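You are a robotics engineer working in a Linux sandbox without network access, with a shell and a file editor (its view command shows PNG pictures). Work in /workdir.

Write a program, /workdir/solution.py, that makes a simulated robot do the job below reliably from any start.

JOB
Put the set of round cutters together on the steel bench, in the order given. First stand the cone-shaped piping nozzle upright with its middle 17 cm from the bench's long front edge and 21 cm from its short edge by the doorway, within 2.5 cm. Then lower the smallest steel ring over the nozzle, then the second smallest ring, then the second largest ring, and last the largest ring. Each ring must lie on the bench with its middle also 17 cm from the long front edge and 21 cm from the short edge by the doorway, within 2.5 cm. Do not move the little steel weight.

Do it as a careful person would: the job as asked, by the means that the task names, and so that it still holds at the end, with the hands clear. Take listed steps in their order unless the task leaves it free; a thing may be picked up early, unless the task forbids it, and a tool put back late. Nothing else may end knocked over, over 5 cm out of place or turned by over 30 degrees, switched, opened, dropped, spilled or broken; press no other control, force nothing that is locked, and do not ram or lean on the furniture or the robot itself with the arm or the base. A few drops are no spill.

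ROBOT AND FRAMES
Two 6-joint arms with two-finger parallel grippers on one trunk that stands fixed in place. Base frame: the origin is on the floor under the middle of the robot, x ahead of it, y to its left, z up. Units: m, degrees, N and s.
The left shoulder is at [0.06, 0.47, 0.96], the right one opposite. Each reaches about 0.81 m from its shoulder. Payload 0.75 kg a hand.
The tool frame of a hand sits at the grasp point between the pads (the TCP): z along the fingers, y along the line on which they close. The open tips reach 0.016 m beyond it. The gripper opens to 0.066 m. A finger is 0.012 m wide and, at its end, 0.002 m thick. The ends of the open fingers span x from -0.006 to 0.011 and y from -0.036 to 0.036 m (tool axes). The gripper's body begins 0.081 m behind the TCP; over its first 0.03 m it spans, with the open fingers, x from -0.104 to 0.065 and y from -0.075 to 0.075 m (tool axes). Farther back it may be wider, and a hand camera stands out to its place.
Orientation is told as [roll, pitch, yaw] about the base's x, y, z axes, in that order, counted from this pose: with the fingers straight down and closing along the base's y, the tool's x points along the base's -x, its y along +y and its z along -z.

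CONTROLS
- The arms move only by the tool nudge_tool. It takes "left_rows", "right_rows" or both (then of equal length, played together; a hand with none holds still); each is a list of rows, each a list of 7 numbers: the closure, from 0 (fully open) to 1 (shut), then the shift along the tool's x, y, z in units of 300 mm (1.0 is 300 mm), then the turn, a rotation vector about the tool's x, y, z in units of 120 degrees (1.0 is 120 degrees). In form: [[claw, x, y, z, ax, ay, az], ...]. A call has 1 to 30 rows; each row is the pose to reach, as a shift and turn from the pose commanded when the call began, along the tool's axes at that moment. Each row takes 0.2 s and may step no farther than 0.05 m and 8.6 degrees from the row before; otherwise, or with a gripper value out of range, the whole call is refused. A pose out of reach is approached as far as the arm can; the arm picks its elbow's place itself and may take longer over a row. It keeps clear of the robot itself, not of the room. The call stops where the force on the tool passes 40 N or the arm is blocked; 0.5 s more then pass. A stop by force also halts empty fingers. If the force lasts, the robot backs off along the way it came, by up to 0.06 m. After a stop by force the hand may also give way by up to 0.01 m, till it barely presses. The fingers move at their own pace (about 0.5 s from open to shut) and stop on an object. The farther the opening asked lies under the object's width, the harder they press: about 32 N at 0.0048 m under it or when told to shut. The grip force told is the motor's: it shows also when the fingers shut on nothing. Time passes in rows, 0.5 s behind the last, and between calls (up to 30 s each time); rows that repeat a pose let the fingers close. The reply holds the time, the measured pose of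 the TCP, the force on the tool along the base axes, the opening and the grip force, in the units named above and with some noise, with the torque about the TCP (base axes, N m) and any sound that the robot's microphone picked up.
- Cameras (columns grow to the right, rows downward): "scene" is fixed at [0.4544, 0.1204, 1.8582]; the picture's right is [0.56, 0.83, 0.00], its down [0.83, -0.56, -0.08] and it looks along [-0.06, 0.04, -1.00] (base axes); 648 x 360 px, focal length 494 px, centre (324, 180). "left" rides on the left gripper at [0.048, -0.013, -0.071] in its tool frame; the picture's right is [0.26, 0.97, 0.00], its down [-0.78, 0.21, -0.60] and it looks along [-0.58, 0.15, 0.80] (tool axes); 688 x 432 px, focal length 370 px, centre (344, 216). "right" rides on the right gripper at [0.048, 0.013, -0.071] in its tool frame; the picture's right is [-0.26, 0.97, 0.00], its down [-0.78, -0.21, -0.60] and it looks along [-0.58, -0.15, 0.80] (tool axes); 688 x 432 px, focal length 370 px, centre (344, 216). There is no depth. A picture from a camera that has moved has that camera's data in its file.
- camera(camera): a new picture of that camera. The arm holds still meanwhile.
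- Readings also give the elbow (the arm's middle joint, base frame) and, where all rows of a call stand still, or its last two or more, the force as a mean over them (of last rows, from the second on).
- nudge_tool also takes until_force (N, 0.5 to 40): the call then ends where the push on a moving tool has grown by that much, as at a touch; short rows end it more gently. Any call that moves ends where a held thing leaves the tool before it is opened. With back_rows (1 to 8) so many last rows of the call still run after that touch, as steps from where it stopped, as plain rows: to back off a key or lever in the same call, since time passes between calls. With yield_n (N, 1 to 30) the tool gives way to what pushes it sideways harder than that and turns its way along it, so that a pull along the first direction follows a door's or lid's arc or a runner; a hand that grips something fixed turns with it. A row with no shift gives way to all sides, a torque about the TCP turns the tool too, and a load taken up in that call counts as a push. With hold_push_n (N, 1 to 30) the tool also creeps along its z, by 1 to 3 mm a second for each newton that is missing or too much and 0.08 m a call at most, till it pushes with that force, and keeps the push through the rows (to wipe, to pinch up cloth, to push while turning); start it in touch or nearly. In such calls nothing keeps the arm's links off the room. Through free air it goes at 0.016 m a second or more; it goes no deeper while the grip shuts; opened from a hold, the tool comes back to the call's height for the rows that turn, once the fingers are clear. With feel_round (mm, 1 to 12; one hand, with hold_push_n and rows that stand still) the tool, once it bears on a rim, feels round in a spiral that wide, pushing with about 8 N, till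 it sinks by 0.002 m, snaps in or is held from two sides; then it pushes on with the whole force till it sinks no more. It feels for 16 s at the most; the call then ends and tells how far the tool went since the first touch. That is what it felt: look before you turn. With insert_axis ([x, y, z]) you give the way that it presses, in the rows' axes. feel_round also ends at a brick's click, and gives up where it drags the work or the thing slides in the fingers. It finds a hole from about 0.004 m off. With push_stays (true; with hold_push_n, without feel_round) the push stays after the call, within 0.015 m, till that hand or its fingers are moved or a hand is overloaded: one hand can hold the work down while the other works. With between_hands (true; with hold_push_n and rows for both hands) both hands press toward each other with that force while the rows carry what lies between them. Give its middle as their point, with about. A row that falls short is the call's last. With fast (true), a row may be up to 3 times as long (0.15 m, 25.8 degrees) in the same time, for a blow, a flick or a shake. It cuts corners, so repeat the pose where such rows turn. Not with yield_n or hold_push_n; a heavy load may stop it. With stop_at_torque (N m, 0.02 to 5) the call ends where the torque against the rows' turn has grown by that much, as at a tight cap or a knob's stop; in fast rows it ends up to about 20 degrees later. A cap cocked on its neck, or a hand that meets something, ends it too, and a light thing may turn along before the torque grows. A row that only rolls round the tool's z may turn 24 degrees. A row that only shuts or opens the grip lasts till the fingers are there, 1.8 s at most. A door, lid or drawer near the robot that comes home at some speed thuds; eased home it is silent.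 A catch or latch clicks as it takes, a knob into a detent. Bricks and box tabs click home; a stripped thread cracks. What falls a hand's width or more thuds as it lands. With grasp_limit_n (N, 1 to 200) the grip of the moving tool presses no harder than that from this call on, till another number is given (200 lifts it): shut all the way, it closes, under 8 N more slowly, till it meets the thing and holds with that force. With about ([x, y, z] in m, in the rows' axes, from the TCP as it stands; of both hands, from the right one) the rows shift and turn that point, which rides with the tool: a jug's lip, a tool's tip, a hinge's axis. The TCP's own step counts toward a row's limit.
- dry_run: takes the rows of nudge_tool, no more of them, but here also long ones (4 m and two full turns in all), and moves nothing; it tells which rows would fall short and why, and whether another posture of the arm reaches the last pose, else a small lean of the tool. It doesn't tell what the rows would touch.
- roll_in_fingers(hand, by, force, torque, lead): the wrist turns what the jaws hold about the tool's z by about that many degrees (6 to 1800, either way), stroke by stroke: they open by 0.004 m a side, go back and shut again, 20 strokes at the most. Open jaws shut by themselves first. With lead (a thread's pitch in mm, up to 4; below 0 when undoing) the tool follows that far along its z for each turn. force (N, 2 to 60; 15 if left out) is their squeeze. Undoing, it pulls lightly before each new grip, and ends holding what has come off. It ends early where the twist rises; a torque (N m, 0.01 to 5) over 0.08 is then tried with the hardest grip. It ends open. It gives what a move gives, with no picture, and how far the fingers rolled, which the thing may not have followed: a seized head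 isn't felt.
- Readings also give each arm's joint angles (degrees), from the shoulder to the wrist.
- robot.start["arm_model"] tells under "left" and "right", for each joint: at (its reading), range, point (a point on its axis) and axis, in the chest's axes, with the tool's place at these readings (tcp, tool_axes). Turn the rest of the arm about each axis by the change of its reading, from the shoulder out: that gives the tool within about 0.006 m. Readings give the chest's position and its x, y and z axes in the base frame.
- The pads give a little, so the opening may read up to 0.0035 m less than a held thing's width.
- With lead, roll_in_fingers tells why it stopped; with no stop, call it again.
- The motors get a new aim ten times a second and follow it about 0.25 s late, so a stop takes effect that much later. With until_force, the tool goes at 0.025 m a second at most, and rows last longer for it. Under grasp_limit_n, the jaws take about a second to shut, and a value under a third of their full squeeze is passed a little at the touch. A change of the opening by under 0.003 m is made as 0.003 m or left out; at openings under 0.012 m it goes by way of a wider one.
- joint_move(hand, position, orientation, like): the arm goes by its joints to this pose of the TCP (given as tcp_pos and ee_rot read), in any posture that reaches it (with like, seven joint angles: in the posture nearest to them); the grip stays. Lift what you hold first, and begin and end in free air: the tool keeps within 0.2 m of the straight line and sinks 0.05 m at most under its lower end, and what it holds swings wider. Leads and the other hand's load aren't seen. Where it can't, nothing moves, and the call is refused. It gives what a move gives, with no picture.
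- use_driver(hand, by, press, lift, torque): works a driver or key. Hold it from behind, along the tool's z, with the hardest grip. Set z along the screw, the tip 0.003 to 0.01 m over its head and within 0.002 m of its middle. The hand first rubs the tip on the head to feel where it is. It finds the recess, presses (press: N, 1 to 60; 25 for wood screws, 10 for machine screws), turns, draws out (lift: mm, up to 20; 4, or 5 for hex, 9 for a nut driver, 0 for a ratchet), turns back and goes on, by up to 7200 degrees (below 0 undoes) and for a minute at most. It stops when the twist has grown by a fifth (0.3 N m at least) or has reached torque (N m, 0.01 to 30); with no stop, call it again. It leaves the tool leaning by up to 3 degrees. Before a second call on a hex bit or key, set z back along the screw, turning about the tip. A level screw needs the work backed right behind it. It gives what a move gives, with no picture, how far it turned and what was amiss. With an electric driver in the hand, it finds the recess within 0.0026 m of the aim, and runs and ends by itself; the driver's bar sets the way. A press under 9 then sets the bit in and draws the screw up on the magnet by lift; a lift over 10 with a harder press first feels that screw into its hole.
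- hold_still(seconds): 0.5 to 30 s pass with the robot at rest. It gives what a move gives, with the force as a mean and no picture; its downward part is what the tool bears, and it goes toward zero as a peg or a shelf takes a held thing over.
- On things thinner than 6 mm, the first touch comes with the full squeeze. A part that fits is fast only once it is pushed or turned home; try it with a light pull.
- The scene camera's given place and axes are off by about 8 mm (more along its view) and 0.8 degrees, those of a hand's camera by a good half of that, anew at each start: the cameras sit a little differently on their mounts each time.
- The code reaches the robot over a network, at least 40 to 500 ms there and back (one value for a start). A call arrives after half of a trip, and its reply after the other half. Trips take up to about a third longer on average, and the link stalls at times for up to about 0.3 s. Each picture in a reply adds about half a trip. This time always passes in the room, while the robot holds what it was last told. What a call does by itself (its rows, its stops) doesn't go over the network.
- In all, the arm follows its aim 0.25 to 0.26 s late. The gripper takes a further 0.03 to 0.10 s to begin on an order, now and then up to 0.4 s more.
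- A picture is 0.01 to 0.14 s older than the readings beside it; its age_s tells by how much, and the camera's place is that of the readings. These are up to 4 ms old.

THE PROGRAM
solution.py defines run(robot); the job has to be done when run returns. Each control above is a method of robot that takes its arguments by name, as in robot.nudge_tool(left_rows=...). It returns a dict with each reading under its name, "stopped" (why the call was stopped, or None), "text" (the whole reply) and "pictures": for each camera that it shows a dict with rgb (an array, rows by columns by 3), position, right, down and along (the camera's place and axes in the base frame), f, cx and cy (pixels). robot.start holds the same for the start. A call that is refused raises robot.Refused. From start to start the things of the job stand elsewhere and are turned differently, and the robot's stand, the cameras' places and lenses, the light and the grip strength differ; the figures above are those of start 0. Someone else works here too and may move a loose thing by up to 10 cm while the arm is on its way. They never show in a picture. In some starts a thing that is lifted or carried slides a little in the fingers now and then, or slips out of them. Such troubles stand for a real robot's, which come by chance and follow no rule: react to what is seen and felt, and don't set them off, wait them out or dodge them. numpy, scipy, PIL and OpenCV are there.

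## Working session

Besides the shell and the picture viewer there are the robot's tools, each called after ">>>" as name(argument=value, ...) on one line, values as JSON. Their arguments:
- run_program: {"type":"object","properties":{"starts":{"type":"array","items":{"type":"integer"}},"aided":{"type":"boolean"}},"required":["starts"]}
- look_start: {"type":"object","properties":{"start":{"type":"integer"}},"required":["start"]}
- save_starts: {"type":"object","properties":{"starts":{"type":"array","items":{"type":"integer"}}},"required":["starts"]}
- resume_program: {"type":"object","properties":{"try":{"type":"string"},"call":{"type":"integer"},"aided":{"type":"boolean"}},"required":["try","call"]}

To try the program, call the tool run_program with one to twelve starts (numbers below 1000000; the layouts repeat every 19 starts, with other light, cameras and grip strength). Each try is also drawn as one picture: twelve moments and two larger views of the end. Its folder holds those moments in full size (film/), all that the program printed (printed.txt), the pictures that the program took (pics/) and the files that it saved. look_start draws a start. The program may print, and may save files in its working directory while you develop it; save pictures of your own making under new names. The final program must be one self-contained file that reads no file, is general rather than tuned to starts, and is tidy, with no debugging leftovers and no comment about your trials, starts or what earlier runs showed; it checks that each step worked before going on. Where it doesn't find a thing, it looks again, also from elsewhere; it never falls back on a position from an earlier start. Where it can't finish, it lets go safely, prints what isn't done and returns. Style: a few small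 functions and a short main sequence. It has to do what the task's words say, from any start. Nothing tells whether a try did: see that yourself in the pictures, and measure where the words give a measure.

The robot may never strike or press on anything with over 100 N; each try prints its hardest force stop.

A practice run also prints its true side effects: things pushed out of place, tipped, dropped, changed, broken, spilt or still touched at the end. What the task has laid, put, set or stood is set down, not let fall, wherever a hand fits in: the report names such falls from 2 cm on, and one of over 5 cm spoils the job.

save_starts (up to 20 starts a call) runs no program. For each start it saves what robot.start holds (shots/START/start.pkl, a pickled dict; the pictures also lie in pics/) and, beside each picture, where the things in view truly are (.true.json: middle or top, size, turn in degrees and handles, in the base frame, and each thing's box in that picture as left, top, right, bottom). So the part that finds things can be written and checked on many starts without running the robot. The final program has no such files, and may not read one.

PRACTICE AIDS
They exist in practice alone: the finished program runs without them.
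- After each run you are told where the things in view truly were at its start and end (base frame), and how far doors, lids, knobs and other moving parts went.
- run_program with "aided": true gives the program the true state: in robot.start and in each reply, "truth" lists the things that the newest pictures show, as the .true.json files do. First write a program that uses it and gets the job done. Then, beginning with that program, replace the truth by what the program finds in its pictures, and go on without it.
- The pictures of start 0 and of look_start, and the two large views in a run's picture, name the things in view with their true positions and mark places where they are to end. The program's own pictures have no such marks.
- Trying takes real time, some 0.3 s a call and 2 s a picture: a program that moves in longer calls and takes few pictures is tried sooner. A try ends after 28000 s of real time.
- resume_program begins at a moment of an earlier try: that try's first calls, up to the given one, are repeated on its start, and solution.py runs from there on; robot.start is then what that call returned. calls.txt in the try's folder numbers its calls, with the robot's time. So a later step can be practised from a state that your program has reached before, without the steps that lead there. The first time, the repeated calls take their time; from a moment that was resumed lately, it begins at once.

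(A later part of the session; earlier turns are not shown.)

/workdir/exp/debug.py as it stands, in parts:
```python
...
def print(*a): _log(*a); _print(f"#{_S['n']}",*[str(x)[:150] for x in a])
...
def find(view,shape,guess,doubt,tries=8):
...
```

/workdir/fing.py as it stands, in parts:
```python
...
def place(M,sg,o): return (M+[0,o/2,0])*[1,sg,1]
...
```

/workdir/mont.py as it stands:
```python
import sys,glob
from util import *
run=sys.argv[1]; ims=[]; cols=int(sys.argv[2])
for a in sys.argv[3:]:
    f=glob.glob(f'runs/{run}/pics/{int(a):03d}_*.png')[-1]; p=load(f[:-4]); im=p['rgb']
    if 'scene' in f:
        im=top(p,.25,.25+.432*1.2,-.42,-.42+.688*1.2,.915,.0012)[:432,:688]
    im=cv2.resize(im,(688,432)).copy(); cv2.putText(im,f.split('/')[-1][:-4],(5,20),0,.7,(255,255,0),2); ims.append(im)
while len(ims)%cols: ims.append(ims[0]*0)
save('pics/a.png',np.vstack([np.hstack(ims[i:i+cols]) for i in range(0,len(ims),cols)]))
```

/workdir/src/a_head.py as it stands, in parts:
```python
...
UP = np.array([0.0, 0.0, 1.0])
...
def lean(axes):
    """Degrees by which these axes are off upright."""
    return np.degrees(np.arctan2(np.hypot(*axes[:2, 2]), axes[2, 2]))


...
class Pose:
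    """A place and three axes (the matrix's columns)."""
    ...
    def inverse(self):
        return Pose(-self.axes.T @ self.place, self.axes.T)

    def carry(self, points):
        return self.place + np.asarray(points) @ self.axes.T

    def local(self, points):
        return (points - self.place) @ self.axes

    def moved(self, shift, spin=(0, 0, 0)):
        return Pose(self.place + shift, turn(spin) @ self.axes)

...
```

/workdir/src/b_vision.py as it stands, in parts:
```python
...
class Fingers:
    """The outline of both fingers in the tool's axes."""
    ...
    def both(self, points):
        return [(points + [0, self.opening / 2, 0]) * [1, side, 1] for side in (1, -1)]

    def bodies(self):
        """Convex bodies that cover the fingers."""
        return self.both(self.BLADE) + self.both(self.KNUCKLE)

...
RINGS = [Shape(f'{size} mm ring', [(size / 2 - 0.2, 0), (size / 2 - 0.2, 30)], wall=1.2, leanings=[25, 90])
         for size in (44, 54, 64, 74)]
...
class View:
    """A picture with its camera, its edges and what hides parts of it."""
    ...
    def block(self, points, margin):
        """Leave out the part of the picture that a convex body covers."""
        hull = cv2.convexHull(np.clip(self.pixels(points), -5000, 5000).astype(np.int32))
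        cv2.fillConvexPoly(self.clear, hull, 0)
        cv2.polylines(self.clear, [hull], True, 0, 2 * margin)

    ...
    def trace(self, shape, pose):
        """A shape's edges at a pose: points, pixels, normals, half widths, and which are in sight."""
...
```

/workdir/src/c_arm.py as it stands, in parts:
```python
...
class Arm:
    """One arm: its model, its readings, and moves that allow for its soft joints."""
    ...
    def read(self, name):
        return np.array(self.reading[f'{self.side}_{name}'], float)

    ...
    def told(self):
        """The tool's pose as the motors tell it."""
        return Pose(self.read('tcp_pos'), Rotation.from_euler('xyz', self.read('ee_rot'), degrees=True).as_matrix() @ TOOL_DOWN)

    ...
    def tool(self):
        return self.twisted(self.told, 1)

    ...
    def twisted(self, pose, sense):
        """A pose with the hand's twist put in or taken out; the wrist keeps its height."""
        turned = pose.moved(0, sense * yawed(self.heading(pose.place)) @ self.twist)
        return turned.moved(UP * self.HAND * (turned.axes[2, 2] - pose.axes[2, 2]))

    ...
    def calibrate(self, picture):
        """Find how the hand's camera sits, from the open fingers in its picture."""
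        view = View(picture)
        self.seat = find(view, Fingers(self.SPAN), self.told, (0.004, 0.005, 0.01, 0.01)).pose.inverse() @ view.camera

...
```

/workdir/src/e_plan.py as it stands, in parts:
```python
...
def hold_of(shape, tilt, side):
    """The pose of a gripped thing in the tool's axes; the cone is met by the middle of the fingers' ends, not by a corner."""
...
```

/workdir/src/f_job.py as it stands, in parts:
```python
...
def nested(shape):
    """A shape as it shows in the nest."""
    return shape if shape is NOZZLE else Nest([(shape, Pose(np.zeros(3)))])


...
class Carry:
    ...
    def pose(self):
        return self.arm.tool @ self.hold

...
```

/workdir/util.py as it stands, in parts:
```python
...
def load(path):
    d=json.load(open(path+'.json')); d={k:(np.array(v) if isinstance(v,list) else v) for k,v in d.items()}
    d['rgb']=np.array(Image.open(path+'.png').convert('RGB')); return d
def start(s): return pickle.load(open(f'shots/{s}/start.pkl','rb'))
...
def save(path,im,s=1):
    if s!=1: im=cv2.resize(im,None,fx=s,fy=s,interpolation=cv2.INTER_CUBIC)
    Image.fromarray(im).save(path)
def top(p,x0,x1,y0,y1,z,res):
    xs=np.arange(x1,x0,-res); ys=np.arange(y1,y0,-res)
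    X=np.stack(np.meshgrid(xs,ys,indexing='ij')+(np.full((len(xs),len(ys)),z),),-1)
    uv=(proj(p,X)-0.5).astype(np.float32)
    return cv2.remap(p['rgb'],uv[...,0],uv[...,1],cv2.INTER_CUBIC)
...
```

```bash
cd /workdir; export OMP_NUM_THREADS=1 OPENBLAS_NUM_THREADS=1; cmp solution.py old/final_048.py && echo "final in place"
FROM=251 PLACED=4 OFF=8,0,-3 TW=-3,-1.5,0 python replay.py 048_start100 57 >/dev/null 2>&1; grep "TIP\|THREAD\|sink" runs/rep_048_start100/log.txt; grep -h "THREAD [67]" runs/04[67]*/log.txt runs/03[89]*/log.txt runs/04[01]*/log.txt | head -60
```

```text
final in place
 #1 r sink z80 err [0. 0. 0.] 0.0 F [ 0 -2 -1] o1.0
 #1 r sink z75 err [0. 0. 0.] 0.0 F [ 0 -2 -1] o1.0
 #1 r sink z70 err [0. 0. 0.] 0.0 F [ 0 -2 -1] o1.0
 #1 r sink z67 err [0. 0. 0.] 0.0 F [ 0 -2 -1] o1.0
 #1 r sink z63 err [0. 0. 0.] 0.0 F [ 0 -2 -1] o1.0
 #1 r sink z58 err [0. 0. 0.] 0.0 F [ 0 -2 -1] o1.0
 #1 r sink z53 err [0. 0. 0.] 0.0 F [ 0 -2 -1] o1.0
 #1 r sink z48 err [0. 0. 0.] 0.0 F [ 0 -2 -1] o1.0
 #1 r sink z43 err [0. 0. 0.] 0.0 F [ 0 -2 -1] o1.0
THREAD 74 True [ -1.2  -0.  -16.5]
TIP 74 tilt -35 by readings 3.5 by picture 7.8  depth in ring 10.0 True
THREAD 64 True [  0.7   0.7 -18. ]
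THREAD 74 True [ -0.1   0.3 -16.9]
THREAD 64 False [ -1.4  -0.5 -17. ]
THREAD 64 True [  0.   -0.1 -13.5]
THREAD 74 False [ 2.2 -1.5 -0.2]
THREAD 74 True [  0.   -0.6 -17.9]
THREAD 64 True [  0.3  -0.2 -15.9]
THREAD 74 True [ -0.8   0.5 -15.4]
THREAD 64 True [ -0.1   0.2 -15. ]
THREAD 74 False [0.4 1.4 2.2]
THREAD 74 False [2.1 0.5 0.5]
THREAD 74 False [-0.4  1.7 -2. ]
THREAD 74 False [0.6 0.4 3.2]
THREAD 74 False [ 0.3  0.8 -2.5]
THREAD 74 False [1.8 1.3 3.4]
THREAD 74 False [-0.3 -0.2  0.9]
THREAD 74 True [ -0.8   0.5 -16.3]
THREAD 64 True [  0.5  -1.1 -18. ]
THREAD 74 True [ -1.3  -0.6 -19.2]
THREAD 64 True [ -0.4  -0.3 -19.8]
THREAD 74 True [  0.8  -0.4 -16.4]
THREAD 64 True [  0.5  -0.5 -16.8]
THREAD 74 False [-0.   0.3 -0.3]
THREAD 74 True [  0.3   0.3 -17.2]
```

```bash
cd /workdir; for s in 96 102; do echo == $s; grep "SURVEY\|PLAN\|Trouble\|THREAD\|DIVERGES" runs/rep_048_start$s/log.txt | cut -c1-200; done; ls runs/048_start96/pics/*scene.png runs/048_start102/pics/*scene.png | tr '\n' ' '
```

```text
== 96
SURVEY goal [467.6 175.4] nest off [0. 0.] {'54': [374, 176], '74': [352, 42], '64': [434, 90], '44': [546, 188]} [[504, 324], [640, 380]] new [] t 18 call 1
PLAN nozzle l +5/0 s0.0
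SURVEY goal [467.6 175.4] nest off [ 0.4 -1.4] {'54': [374, 176], '74': [352, 42], '64': [432, 92], '44': [546, 188]} [[640, 380]] new [] t 31 call 2
PLAN 44 mm  l -25/0 s1.1
THREAD 44 True [ -1.1  -0.3 -21.4]
SURVEY goal [467.6 175.4] nest off [ 0.4 -1.4] {'54': [374, 176], '74': [352, 42], '64': [434, 90]} [[642, 380]] new [] t 45 call 3
PLAN 54 mm  l -15/0 s0.5
THREAD 54 True [  0.2   0.5 -19.8]
SURVEY goal [467.6 175.4] nest off [ 0.4 -5.4] {'74': [352, 42], '64': [434, 90]} [[642, 380]] new [] t 59 call 4
PLAN 64 mm  l -20/1 s0.8
THREAD 64 True [  0.5   0.2 -14.7]
SURVEY goal [467.6 175.4] nest off [ 4.4 -1.4] {'74': [352, 42]} [[640, 380]] new [] t 73 call 5
PLAN 74 mm  l -15/1 s0.5
DIVERGES: wanted left
== 102
SURVEY goal [441.5 128.4] nest off [0. 0.] {'64': [430, 12], '54': [346, 98], '44': [504, 104], '74': [342, 8]} [[578, 312], [612, 290]] new [] t 15 call 1
PLAN nozzle l +10/0 s0.1
SURVEY goal [441.5 128.4] nest off [4.5 1.6] {'64': [430, 12], '54': [346, 98], '44': [504, 104], '74': [342, 8]} [[612, 290]] new [] t 25 call 2
PLAN 44 mm  l -25/0 s1.1
THREAD 44 True [ -0.4   0.2 -17.7]
SURVEY goal [441.5 128.4] nest off [6.5 1.6] {'64': [430, 12], '54': [346, 98], '74': [342, 8]} [[612, 290]] new [] t 38 call 3
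PLAN 54 mm  l -10/0 s0.5
THREAD 54 True [-0.4 -0.2 24. ]
DIVERGES: wanted scene
runs/048_start102/pics/000_scene.png runs/048_start102/pics/003_scene.png runs/048_start102/pics/030_scene.png runs/048_start102/pics/078_scene.png runs/048_start102/pics/130_scene.png runs/048_start102/pics/199_scene.png runs/048_start102/pics/234_scene.png runs/048_start96/pics/000_scene.png runs/048_start96/pics/003_scene.png runs/048_start96/pics/030_scene.png runs/048_start96/pics/074_scene.png runs/048_start96/pics/115_scene.png runs/048_start96/pics/150_scene.png runs/048_start96/pics/169_scene.png runs/048_start96/pics/244_scene.png runs/048_start96/pics/267_scene.png runs/048_start96/pics/278_scene.png runs/048_start96/pics/288_scene.png runs/048_start96/pics/299_scene.png runs/048_start96/pics/303_scene.png 
```

```bash
cd /workdir; export OMP_NUM_THREADS=1 OPENBLAS_NUM_THREADS=1; ls runs/050_start100/pics/*.png | tail -6; cat > twedge.py <<'E'
import glob,sys
from util import *
import util
exec(''.join(open(f).read() for f in sorted(glob.glob('src/[a-f]_*.py'))))
np.set_printoptions(precision=1,suppress=True)
ST=util.start(100)
class Rb: start=ST
arm=Arm(Rb,'right'); arm.calibrate(ST['pictures']['right'])
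def cam(p): return Pose(p['position'],Rotation.from_matrix(np.array([p[k] for k in('right','down','along')],float).T).as_matrix())
t0=arm.told; arm.twist=np.radians([-2.3,-2,0]); ims=[]
print('seat',arm.seat.place*1000, (t0.inverse()@cam(ST['pictures']['right'])).place*1000)
for f,op in (('048_start100/pics/267_right',.003),('048_start100/pics/277_right',.003),('048_start100/pics/283_right',.066),('048_start100/pics/285_right',.066)):
    p=util.load('runs/'+f); told=cam(p)@cam(ST['pictures']['right']).inverse()@t0; tool=arm.twisted(told,1)
    v=View(p,tool@arm.seat)
    for b in Fingers(op).bodies(): v.block(tool.carry(b),4)
    h=hold_of(RINGS[3],-35,-1); g=tool@Pose(h.place+[0,np.sign(h.place[1])*(op-.003)/2,0],h.axes)
    a=find(v,RINGS[3],g,(.005,.005,4,.01)); 
    tipz=tool.carry(Fingers.BLADE)[:,2].min(); im=v.rgb.copy()
    print(f,'74 sup %.2f share %.2f lean %.1f'%(a.support,a.share,lean(a.pose.axes)),'tips in ring frame',a.pose.local(tool.carry(Fingers(op).both(Fingers.BLADE)[int(h.place[1]<0)][:3]))*1000)
    fits=[(RINGS[3],a.pose)]
    if '267' not in f:
        b=find(v,nested(RINGS[2]),a.pose.moved(-.011*UP),(.003,.003,2,.01)); fits.append((nested(RINGS[2]),b.pose))
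        print('   64 sup %.2f share %.2f lean %.1f'%(b.support,b.share,lean(b.pose.axes)),'rel',(b.pose.place-a.pose.place)*1000,'z',b.pose.place[2]*1000,'tips',b.pose.local(tool.carry(Fingers(op).both(Fingers.BLADE)[int(h.place[1]<0)][:3]))*1000)
    for k,(s,q) in enumerate(fits+[(Fingers(op),tool)]):
        for px in v.trace(s,q)[1]: cv2.circle(im,tuple(int(x) for x in px+.5),1,[(0,255,0),(0,255,255),(255,255,0)][k],-1)
    ims.append(cv2.resize(im[:260,288:],None,fx=2,fy=2,interpolation=cv2.INTER_CUBIC))
save('pics/a.png',np.vstack([np.hstack(ims[:2]),np.hstack(ims[2:])]))
E
python twedge.py
```

```text
runs/050_start100/pics/280_right.png
runs/050_start100/pics/281_right.png
runs/050_start100/pics/283_right.png
runs/050_start100/pics/285_right.png
runs/050_start100/pics/287_right.png
runs/050_start100/pics/289_right.png
seat [ 53.   11.4 -81.2] [ 44.7  10.8 -67.2]
048_start100/pics/267_right 74 sup 0.88 share 0.44 lean 2.4 tips in ring frame [[ -8.5 -32.4  25.5]
 [ -0.5 -32.5  20.2]
 [ -8.5 -29.7  25.4]]
048_start100/pics/277_right 74 sup 0.88 share 0.44 lean 9.1 tips in ring frame [[ -8.3 -31.3  29.6]
 [  0.1 -32.2  25. ]
 [ -8.3 -28.7  29.1]]
   64 sup 0.91 share 0.51 lean 8.8 rel [  0.7  -0.6 -10.2] z 899.8159406557093 tips [[ -8.8 -30.9  39.6]
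 [ -0.4 -31.7  35. ]
 [ -8.8 -28.2  39.2]]
048_start100/pics/283_right 74 sup 0.79 share 0.27 lean 10.0 tips in ring frame [[ -7.8 -32.4  27.2]
 [  0.5 -33.2  22.4]
 [ -7.8 -29.8  26.8]]
   64 sup 0.76 share 0.44 lean 10.2 rel [ -1.7   1.9 -14. ] z 959.13370416298 tips [[ -8.  -27.4  40.9]
 [  0.2 -28.3  36. ]
 [ -8.  -24.8  40.5]]
048_start100/pics/285_right 74 sup 0.74 share 0.56 lean 2.7 tips in ring frame [[ -6.5 -35.7  46.5]
 [  1.6 -35.6  41.3]
 [ -6.5 -33.   46.6]]
   64 sup 0.74 share 0.71 lean 3.7 rel [ -0.5   3.9 -20.9] z 965.4443218327127 tips [[ -3.9 -35.5  66.6]
 [  4.1 -35.1  61.3]
 [ -3.9 -32.8  66.8]]
```

View /workdir/pics/a.png

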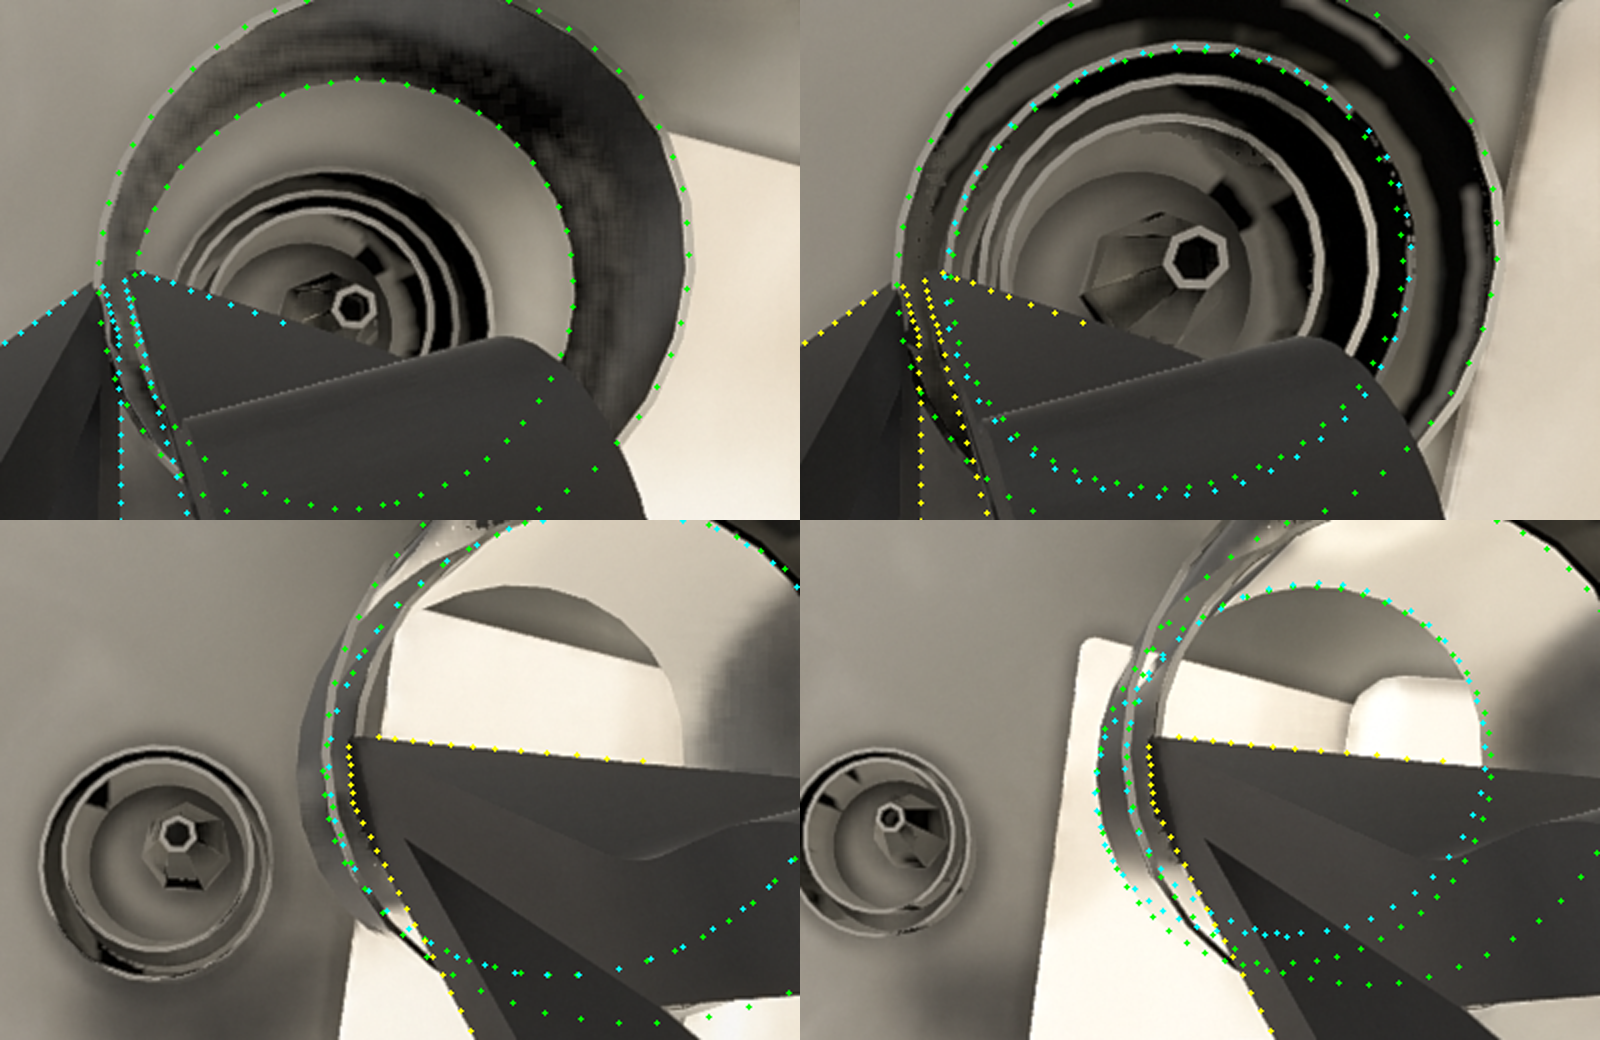

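```bash
cd /workdir; export OMP_NUM_THREADS=1 OPENBLAS_NUM_THREADS=1; cat > tseat.py <<'E'
import glob,sys
from util import *
import util
exec(''.join(open(f).read() for f in sorted(glob.glob('src/[a-f]_*.py'))))
np.set_printoptions(precision=1,suppress=True)
def cam(p): return Pose(p['position'],Rotation.from_matrix(np.array([p[k] for k in('right','down','along')],float).T).as_matrix())
for s in list(range(83,107)):
    ST=util.start(s)
    class Rb: start=ST
    out=''
    for side in('left','right'):
        arm=Arm(Rb,side); p=ST['pictures'][side]; v=View(p)
        r=find(v, Fingers(arm.SPAN), arm.told, (0.004, 0.005, 0.01, 0.01)); seat=r.pose.inverse()@v.camera; given=arm.told.inverse()@cam(p)
        out+=' | %s open %.4f f %.0f sup %.2f seat %s off(cam axes) %s'%(side[0],arm.opening,p['f'],r.support,seat.place*1000,given.local(seat.place)*1000)
    print(s,out)
E
python tseat.py
```

```text
83  | l open 0.0660 f 370 sup 0.68 seat [ 51.8 -11.4 -70.7] off(cam axes) [ 2.  -3.2 -1.8] | r open 0.0660 f 370 sup 0.77 seat [ 51.9  17.5 -74. ] off(cam axes) [ 4.6 -2.1 -5.5]
84  | l open 0.0661 f 370 sup 0.75 seat [ 46.5 -18.8 -71.1] off(cam axes) [-6.6 -0.1  0.2] | r open 0.0661 f 370 sup 0.89 seat [ 49.5   9.6 -64. ] off(cam axes) [-3.8 -5.3  4.7]
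85  | l open 0.0659 f 370 sup 0.80 seat [ 47.6 -10.3 -73. ] off(cam axes) [ 2.   1.7 -1.1] | r open 0.0659 f 370 sup 0.86 seat [ 49.1  13.6 -80.8] off(cam axes) [ 1.5  6.  -9. ]
86  | l open 0.0659 f 370 sup 0.81 seat [ 50.7 -20.7 -74.2] off(cam axes) [-6.7 -1.5 -4.8] | r open 0.0659 f 370 sup 0.85 seat [ 47.5  13.2 -71.7] off(cam axes) [-0.3  1.1  0. ]
87  | l open 0.0661 f 370 sup 0.82 seat [ 50.4 -15.9 -70.7] off(cam axes) [-2.8 -2.3 -1.6] | r open 0.0661 f 370 sup 0.81 seat [ 46.    9.  -67.3] off(cam axes) [-3.6 -0.7  4.3]
88  | l open 0.0661 f 370 sup 0.77 seat [ 48.7 -11.3 -69.6] off(cam axes) [ 1.8 -1.6  0.8] | r open 0.0661 f 370 sup 0.90 seat [ 50.4  11.  -69.1] off(cam axes) [-1.3 -2.1  1.1]
89  | l open 0.0659 f 370 sup 0.83 seat [ 54.3 -12.1 -77.5] off(cam axes) [ 1.4 -1.  -8.7] | r open 0.0659 f 370 sup 0.90 seat [ 46.3  11.1 -66.4] off(cam axes) [-1.  -2.2  4.1]
90  | l open 0.0660 f 370 sup 0.86 seat [ 45.4  -6.1 -62.2] off(cam axes) [ 6.2 -1.6 10. ] | r open 0.0660 f 370 sup 0.82 seat [ 45.4  12.4 -63.6] off(cam axes) [-1.3 -1.7  8.3]
91  | l open 0.0660 f 370 sup 0.90 seat [ 44.7 -12.3 -68.4] off(cam axes) [0.  1.2 4.1] | r open 0.0660 f 370 sup 0.74 seat [ 39.8   7.8 -58.5] off(cam axes) [-3.5  0.8 16.4]
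92  | l open 0.0661 f 370 sup 0.79 seat [ 50.7 -13.8 -75.6] off(cam axes) [-0.5 -0.  -5.4] | r open 0.0661 f 370 sup 0.76 seat [ 42.4  13.6 -68.3] off(cam axes) [3.4 3.  5.5]
93  | l open 0.0660 f 370 sup 0.82 seat [ 47.6 -17.6 -73.3] off(cam axes) [-4.6  0.7 -2. ] | r open 0.0660 f 370 sup 0.86 seat [ 49.3  12.8 -76.2] off(cam axes) [-0.9  2.9 -4.5]
94  | l open 0.0661 f 370 sup 0.76 seat [ 47.6  -9.7 -73. ] off(cam axes) [ 2.8  2.6 -0.7] | r open 0.0661 f 370 sup 0.90 seat [ 49.1  13.1 -76.1] off(cam axes) [-1.   2.4 -4.5]
95  | l open 0.0659 f 370 sup 0.85 seat [ 48.2 -11.4 -67.6] off(cam axes) [ 1.1 -2.1  2.8] | r open 0.0659 f 370 sup 0.82 seat [ 52.9  16.3 -76. ] off(cam axes) [ 2.9 -2.5 -7.9]
96  | l open 0.0660 f 370 sup 0.83 seat [ 51.  -14.3 -72.1] off(cam axes) [-0.3 -2.4 -2.6] | r open 0.0660 f 370 sup 0.89 seat [ 49.5  11.6 -71.8] off(cam axes) [-0.7  0.3 -0.3]
97  | l open 0.0660 f 370 sup 0.83 seat [ 53.5 -14.7 -75.1] off(cam axes) [-0.8 -2.7 -6.8] | r open 0.0660 f 370 sup 0.91 seat [ 55.   11.8 -80.2] off(cam axes) [ -1.5  -0.2 -11.3]
98  | l open 0.0660 f 370 sup 0.84 seat [ 57.5 -14.2 -73. ] off(cam axes) [ 0.7 -7.  -7.4] | r open 0.0660 f 370 sup 0.61 seat [ 52.3  14.7 -70.5] off(cam axes) [ 2.1 -4.5 -2.6]
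99  | l open 0.0661 f 370 sup 0.83 seat [ 46.5 -14.8 -63.3] off(cam axes) [-1.9 -4.4  6.3] | r open 0.0661 f 370 sup 0.92 seat [ 48.7  15.4 -66.6] off(cam axes) [ 3.4 -3.1  3. ]
100  | l open 0.0660 f 370 sup 0.74 seat [ 46.7 -11.1 -62.9] off(cam axes) [ 1.2 -3.9  7.3] | r open 0.0660 f 370 sup 0.74 seat [ 53.   11.4 -81.2] off(cam axes) [ -1.5   1.8 -16.1]
101  | l open 0.0660 f 370 sup 0.83 seat [ 46.5  -9.9 -77. ] off(cam axes) [ 2.7  6.2 -3.7] | r open 0.0660 f 370 sup 0.78 seat [ 52.6   8.3 -74.5] off(cam axes) [-4.7  0.2 -4.4]
102  | l open 0.0659 f 370 sup 0.87 seat [ 47.9 -14.1 -66.1] off(cam axes) [-1. -3.  4.] | r open 0.0659 f 370 sup 0.84 seat [ 43.2   9.3 -70.6] off(cam axes) [-2.9  4.8  4.1]
103  | l open 0.0660 f 370 sup 0.87 seat [ 48.9 -17.6 -79.9] off(cam axes) [-4.4  3.3 -8.7] | r open 0.0660 f 370 sup 0.87 seat [ 50.3  11.  -71.3] off(cam axes) [-1.3 -1.1 -1.4]
104  | l open 0.0660 f 370 sup 0.83 seat [ 48.4 -14.6 -70.3] off(cam axes) [-1.2 -1.2  0.3] | r open 0.0660 f 370 sup 0.94 seat [ 48.   14.8 -72.9] off(cam axes) [ 2.4  1.3 -1.2]
105  | l open 0.0659 f 370 sup 0.90 seat [ 46.9 -14.8 -70. ] off(cam axes) [-2.6 -0.7  1.1] | r open 0.0659 f 370 sup 0.92 seat [ 48.7  11.9 -77.2] off(cam axes) [-0.1  3.  -5.4]
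106  | l open 0.0660 f 370 sup 0.74 seat [ 40.6 -15.3 -70.8] off(cam axes) [-4.2  4.7  3.9] | r open 0.0660 f 370 sup 0.90 seat [ 51.1  16.3 -68.2] off(cam axes) [ 3.2 -4.1  0.5]
```

```bash
cd /workdir; export OMP_NUM_THREADS=1 OPENBLAS_NUM_THREADS=1; ls runs/048_start96/pics/*.png | sed 's/.*\///;s/.png//' | tr '\n' ' '; python - <<'E'
import glob
from util import *
ims=[]
for n in (150,169,244,267,278,288,299,303):
    p=load(f'runs/048_start96/pics/{n:03d}_scene'); im=top(p,.27,.67,-.05,.35,.915,.001)[:400,:400].copy(); cv2.putText(im,str(n),(5,20),0,.7,(255,255,0),2); ims.append(im)
save('pics/a.png',np.vstack([np.hstack(ims[:4]),np.hstack(ims[4:])]))
E
```

```text
000_left 000_right 000_scene 003_scene 006_left 011_left 017_left 030_scene 033_left 035_left 040_left 047_left 049_left 052_left 060_left 071_left 074_scene 077_left 079_left 084_left 090_left 092_left 096_left 103_left 113_left 115_scene 118_left 120_left 124_left 130_left 132_left 137_left 142_left 148_left 150_scene 153_left 155_left 159_left 169_scene 171_left 174_left 178_left 183_left 186_left 190_left 195_left 197_left 204_left 208_left 214_left 216_left 223_left 229_left 236_left 242_left 244_scene 247_left 250_left 253_left 257_left 267_scene 270_left 273_left 275_left 278_scene 281_left 283_left 286_left 288_scene 290_left 293_left 296_right 299_scene 301_left 303_scene 305_left 
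```

View /workdir/pics/a.png

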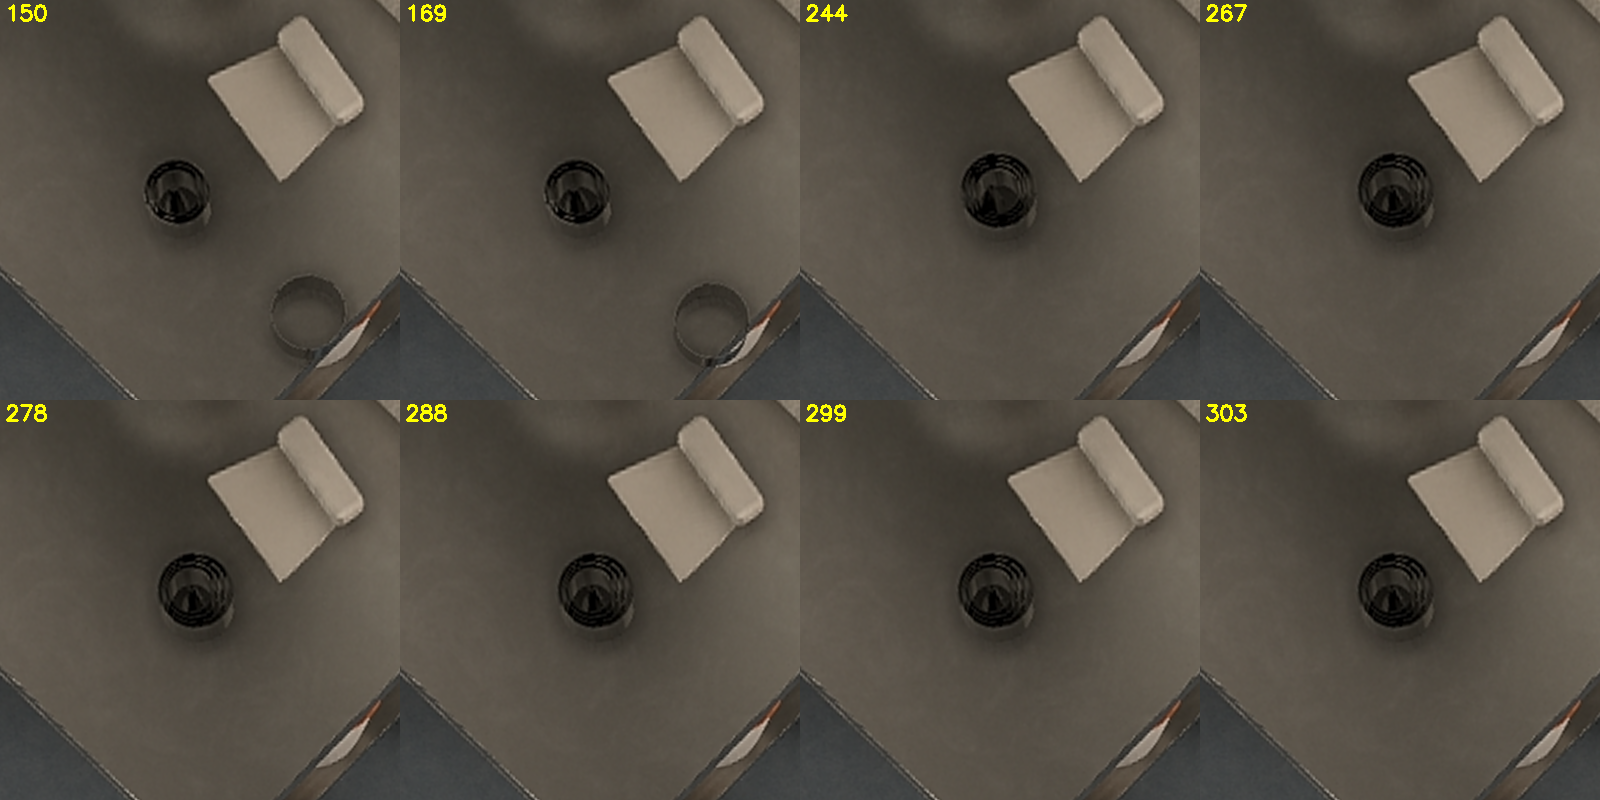

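```bash
cd /workdir; export OMP_NUM_THREADS=1 OPENBLAS_NUM_THREADS=1; python mont.py 048_start96 3 186 190 195 197 204 208 214 216 223 229 236 242; FROM=169 PLACED=4 OFF=5,-5,-3 TW=0,0,0 timeout 500 python replay.py 048_start96 >/dev/null 2>&1;  grep -v "err \[" runs/rep_048_start96/log.txt | cut -c1-200 | head -70; sed -n 140,215p runs/048_start96/calls.txt | tr '\n' ';'
```

```text
  [ 169_scene ]
SURVEY goal [467.6 175.4] nest off [ 4.4 -1.4] {'74': [346, 40]} [[642, 380]] new [] t 17 call 1
PLAN 74 mm  l -15/1 s0.5
    [346.  40. 900.] [472. 174.] offset [ 5. -5. -3.] twist [0. 0. 0.]
  [ 171_left ]
   pic0 74 mm ring sup 0.82 share 1.00 d [ 7.2 -5.6  5.2] [ 1.  -4.3 -0. ] lean 4 inspect
   pic0 74 mm ring sup 0.82 share 1.00 d [ 0.  -0.   0.1] [-0.  -0.1 -0. ] lean 5 is_false_ring
  [ 174_left ]
   pic1 Nest64 sup 0.87 share 1.00 d [ 1.5 -1.5 -2.7] [-0. -0.  0.] lean 0 read_nest
   pic1 Nest54 sup 0.83 share 1.00 d [ 0.1 -0.1  0.3] [-0.  0. -0.] lean 0 read_nest
   pic1 Nest44 sup 0.82 share 1.00 d [-0.6  0.5  0.7] [0. 0. 0.] lean 0 read_nest
   pic1 nozzle sup 0.69 share 1.00 d [-1.7  1.5 -0.1] [  0.    0.  -19.4] lean 0 read_nest
  [ 178_left ]
   pic2 74 mm ring sup 0.73 share 0.57 d [-2.3 -4.1 -0.1] [-0.4  0.  -0. ] lean 0 sight_again
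  [ 183_left ]
   pic3 74 mm ring sup 0.72 share 0.50 d [-5.1  5.  -3.9] [ 7.7  3.1 -0. ] lean 2 check
   pic3 74 mm ring sup 0.73 share 0.50 d [-5.   5.  -4.1] [ 7.9  3.1 -0. ] lean 2 check
  [ 186_left ]
   pic4 74 mm ring sup 0.82 share 0.50 d [ 0.1 -0.  -0.1] [ 0.  -0.3  0. ] lean 2 check
   pic4 74 mm ring sup 0.82 share 0.50 d [ 0.1 -0.  -0. ] [ 0.  -0.3  0. ] lean 2 check
   pic4 Nest64+54+44+no sup 0.80 share 0.82 d [ 0.7 -2.7  0.8] [ 0.2 -0.2  0. ] lean 0 follow_nest
      foot [-0.1  2.5 27.9] askew 2.4 
   pic4 Nest64 sup 0.92 share 0.67 d [-0.3  0.   0.5] [ 0. -0. -0.] lean 0 follow_nest
      foot [ 0.2  2.5 27.5] askew 2.4 
  [ 190_left ]
   pic5 74 mm ring sup 0.81 share 0.50 d [ 0.  -0.1 -0.1] [-0.   0.1 -0. ] lean 1 check
   pic5 74 mm ring sup 0.81 share 0.50 d [ 0.  -0.1 -0.2] [-0.1  0.1 -0. ] lean 1 check
   pic5 Nest64+54+44+no sup 0.83 share 0.80 d [-0.1 -0.4 -0.1] [-0.1  0.1 -0. ] lean 0 follow_nest
      foot [-0.4  1.2  8.3] askew 1.5 
   pic5 Nest64 sup 0.88 share 0.63 d [ 0.1 -0.  -0.5] [-0.  0. -0.] lean 0 follow_nest
      foot [-0.5  1.2  8.8] askew 1.5 
  [ 195_left ]
   pic6 74 mm ring sup 0.85 share 0.51 d [ 0.7 -1.   0.5] [-2.2 -1.9  0. ] lean 5 thread
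THREAD 74 True [-1.   1.8 22.8]
   pic6 Nest64+54+44+no sup 0.76 share 0.85 d [ 1.4 -1.   0.5] [-0.4 -0.4 -0. ] lean 1 follow_nest
      foot [-2.1  2.6 22.3] askew 1.2 
   pic6 Nest64 sup 0.91 share 0.71 d [0.2 0.9 0.2] [-0.  0. -0.] lean 1 follow_nest
      foot [-2.3  1.7 22.1] askew 1.2 
TIP 74 tilt -15 by readings 46.7 by picture 46.0  depth in ring 6.1 True
  [ 197_left ]
   pic7 74 mm ring sup 0.65 share 0.70 d [ 5.7  8.6 -4.6] [1.2 2.1 8.3] lean 88 seek_at_nest
   pic7 74 mm ring sup 0.65 share 0.72 d [ 3.9  4.7 -1.6] [1.3 2.3 8.2] lean 93 seek_at_nest
  [ 204_left ]
DIVERGES: wanted scene
real 35 pics 8
140 312.2 s nudge_tool;141 313.2 s joint_move;142 313.3 s camera;143 325.9 s nudge_tool;144 326.1 s camera;145 330.0 s nudge_tool;146 330.2 s camera;147 332.6 s nudge_tool;148 336.1 s nudge_tool;149 337.6 s nudge_tool;150 337.8 s camera;151 339.9 s nudge_tool;152 341.6 s nudge_tool;153 343.3 s nudge_tool;154 346.0 s nudge_tool;155 346.2 s camera;156 349.9 s nudge_tool;157 350.1 s camera;158 352.6 s nudge_tool;159 354.1 s nudge_tool;160 355.6 s nudge_tool;161 355.8 s camera;162 358.3 s nudge_tool;163 359.8 s nudge_tool;164 361.3 s nudge_tool;165 363.6 s nudge_tool;166 363.8 s camera;167 366.5 s nudge_tool;168 366.7 s camera;169 369.0 s nudge_tool;170 370.5 s nudge_tool;171 372.0 s nudge_tool;172 373.5 s nudge_tool;173 376.6 s nudge_tool;174 376.8 s camera;175 379.8 s nudge_tool;176 381.3 s nudge_tool;177 382.6 s nudge_tool;178 382.8 s camera;179 386.1 s nudge_tool;180 387.6 s nudge_tool;181 389.1 s nudge_tool;182 391.3 s nudge_tool;183 391.4 s camera;184 394.2 s nudge_tool;185 394.4 s camera;186 397.0 s nudge_tool;187 398.5 s nudge_tool;188 400.0 s nudge_tool;189 401.5 s nudge_tool;190 403.0 s nudge_tool;191 405.1 s nudge_tool;192 405.3 s camera;193 408.5 s nudge_tool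;194 410.0 s nudge_tool;195 411.5 s nudge_tool;196 412.8 s nudge_tool;197 413.0 s camera;198 415.5 s nudge_tool;199 417.0 s nudge_tool;200 418.5 s nudge_tool;201 420.0 s nudge_tool;202 421.5 s nudge_tool;203 423.0 s nudge_tool;204 423.2 s camera;205 425.4 s nudge_tool;206 427.3 s nudge_tool;207 429.2 s nudge_tool;208 431.9 s nudge_tool;209 432.1 s camera;210 438.7 s nudge_tool;211 438.9 s camera;212 473.3 s nudge_tool;213 473.4 s camera;214 507.8 s nudge_tool;215 508.1 s camera;
```

View /workdir/pics/a.png

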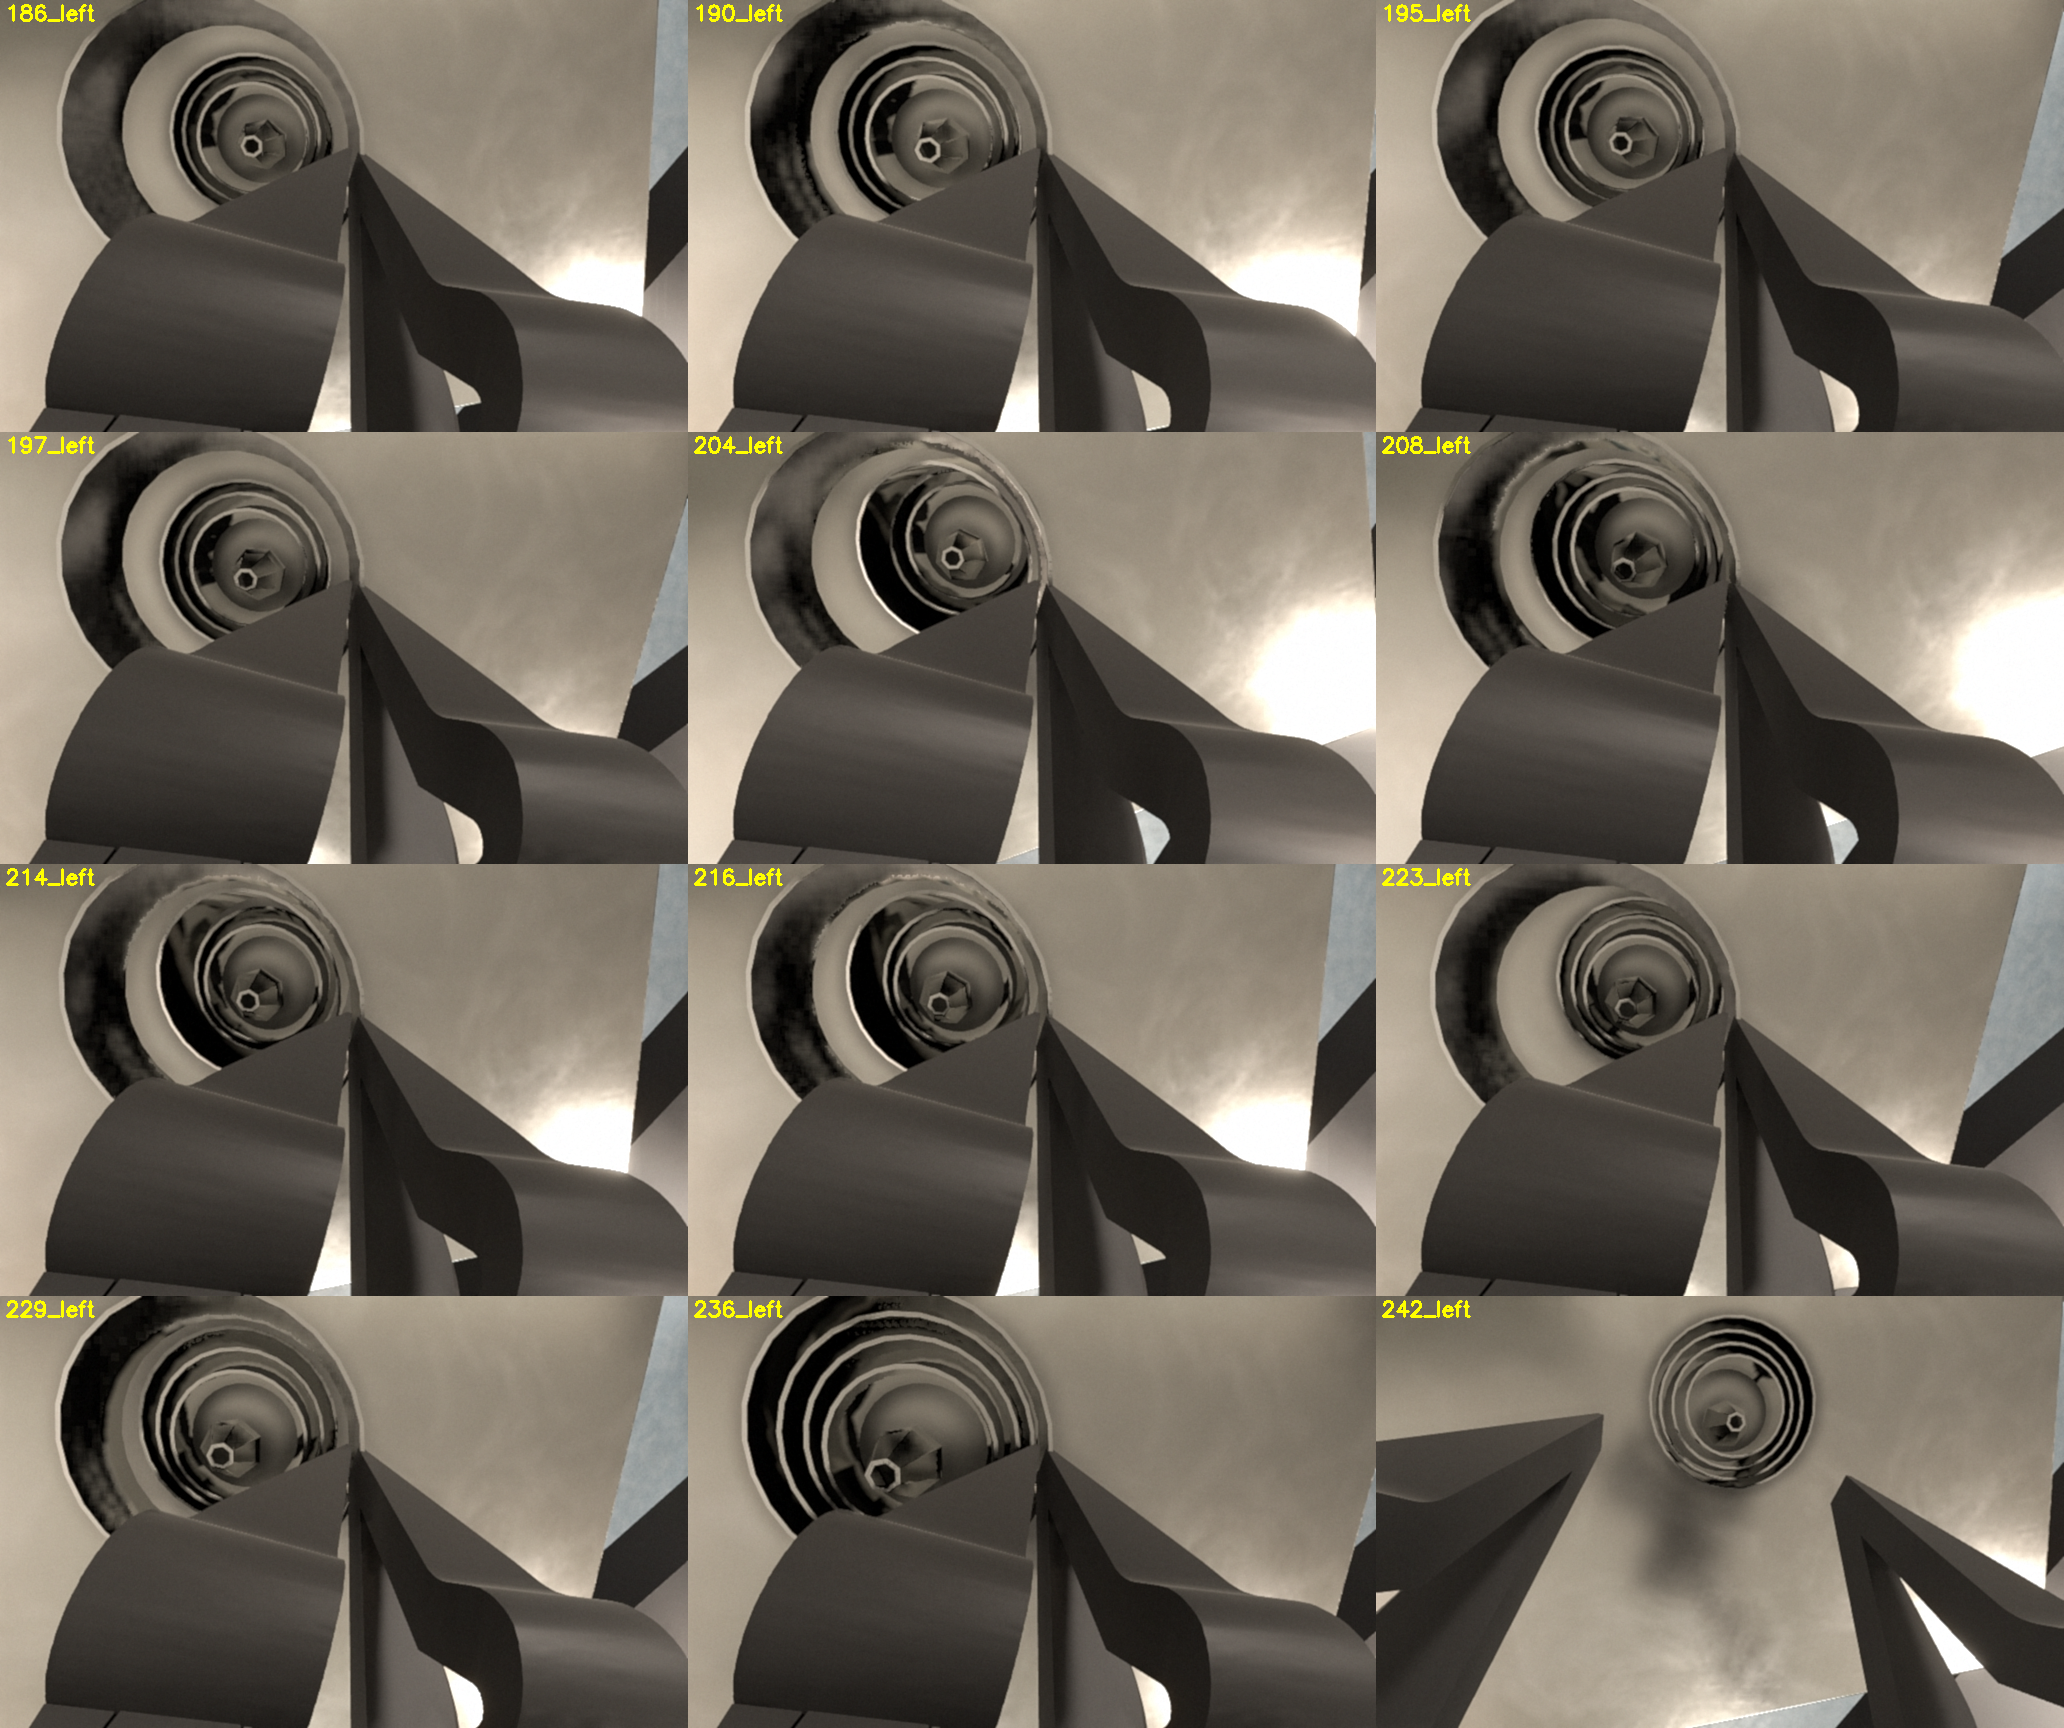

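```bash
cd /workdir; export OMP_NUM_THREADS=1 OPENBLAS_NUM_THREADS=1; cat exp/resume.py; python - <<'E'
import glob,re,numpy as np
first,later=[],[]
for f in sorted(glob.glob('runs/*/log.txt')):
    n=f.split('/')[1]
    if not re.match(r'(rep_0(36|37|42|48)|04[67])',n) or n=='rep_048_start100': continue
    L=open(f).read().split('\n'); tw=None
    for i,l in enumerate(L):
        m=re.search(r'twist \[(.*)\]',l)
        if m: tw=np.any(np.array(m[1].split(),float))
        m=re.search(r'pic\d+ (.*) sup ([\d.]+) share ([\d.]+) d \[(.*?)\].* inspect$',l)
        if m and float(m[2])>.45 and float(m[3])>.5:
            (later if tw else first).append((float(m[4].split()[2]),float(m[2]),m[1][:6],n[-12:]))
for nm,a in(('first',first),('later',later)):
    z=np.array([x[0] for x in a]); print(nm,len(z),np.percentile(z,[1,5,50,95,99]).round(1)); print('  ',sorted(x for x in a if abs(x[0])>11))
E
python mont.py 048_start100 2 300 314 318 322
```

```text
_run1=_run
def _run(robot):
    st=pickle.load(open(f'/workdir/shots/{START}/start.pkl','rb')); cur=dict(robot.start); cur.pop('pictures',None)
    class R:
        start={**st}
        def __getattr__(s,k): return getattr(robot,k)
    r=R(); init=Job.__init__
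    def __init__(self,rb):
        init(self,rb); R.start={**st,**cur}
        for a in self.arms: a.reading=R.start; a.aim=a.told
        SETUP(self)
    Job.__init__=__init__
    _run1(r)
first 66 [-25.7 -21.   -1.8   5.6   8.8]
   [(-25.9, 0.59, 'nozzle', '047_start90'), (-25.6, 0.65, 'nozzle', '047_start90'), (-22.7, 0.61, 'nozzle', '_042_start90'), (-21.2, 0.64, 'nozzle', '046_start90'), (-20.6, 0.62, 'nozzle', '047_start81'), (-17.5, 0.67, 'nozzle', '047_start90'), (-16.3, 0.68, 'nozzle', '_037_start82'), (-12.1, 0.69, '44 mm ', '048_start101')]
later 213 [-10.9  -3.8   1.5   9.2  26.7]
   [(-16.4, 0.78, '64 mm ', '_036_start71'), (-11.5, 0.69, 'nozzle', '046_start90'), (12.8, 0.67, '44 mm ', '046_start90'), (24.3, 0.69, '44 mm ', '046_start90'), (25.3, 0.58, '44 mm ', '046_start90'), (25.5, 0.68, '44 mm ', '046_start90'), (25.8, 0.67, '54 mm ', '046_start90'), (26.3, 0.68, '44 mm ', '046_start90'), (26.7, 0.67, '54 mm ', '046_start90'), (33.8, 0.63, '44 mm ', '046_start90'), (35.1, 0.64, '44 mm ', '046_start90')]
```

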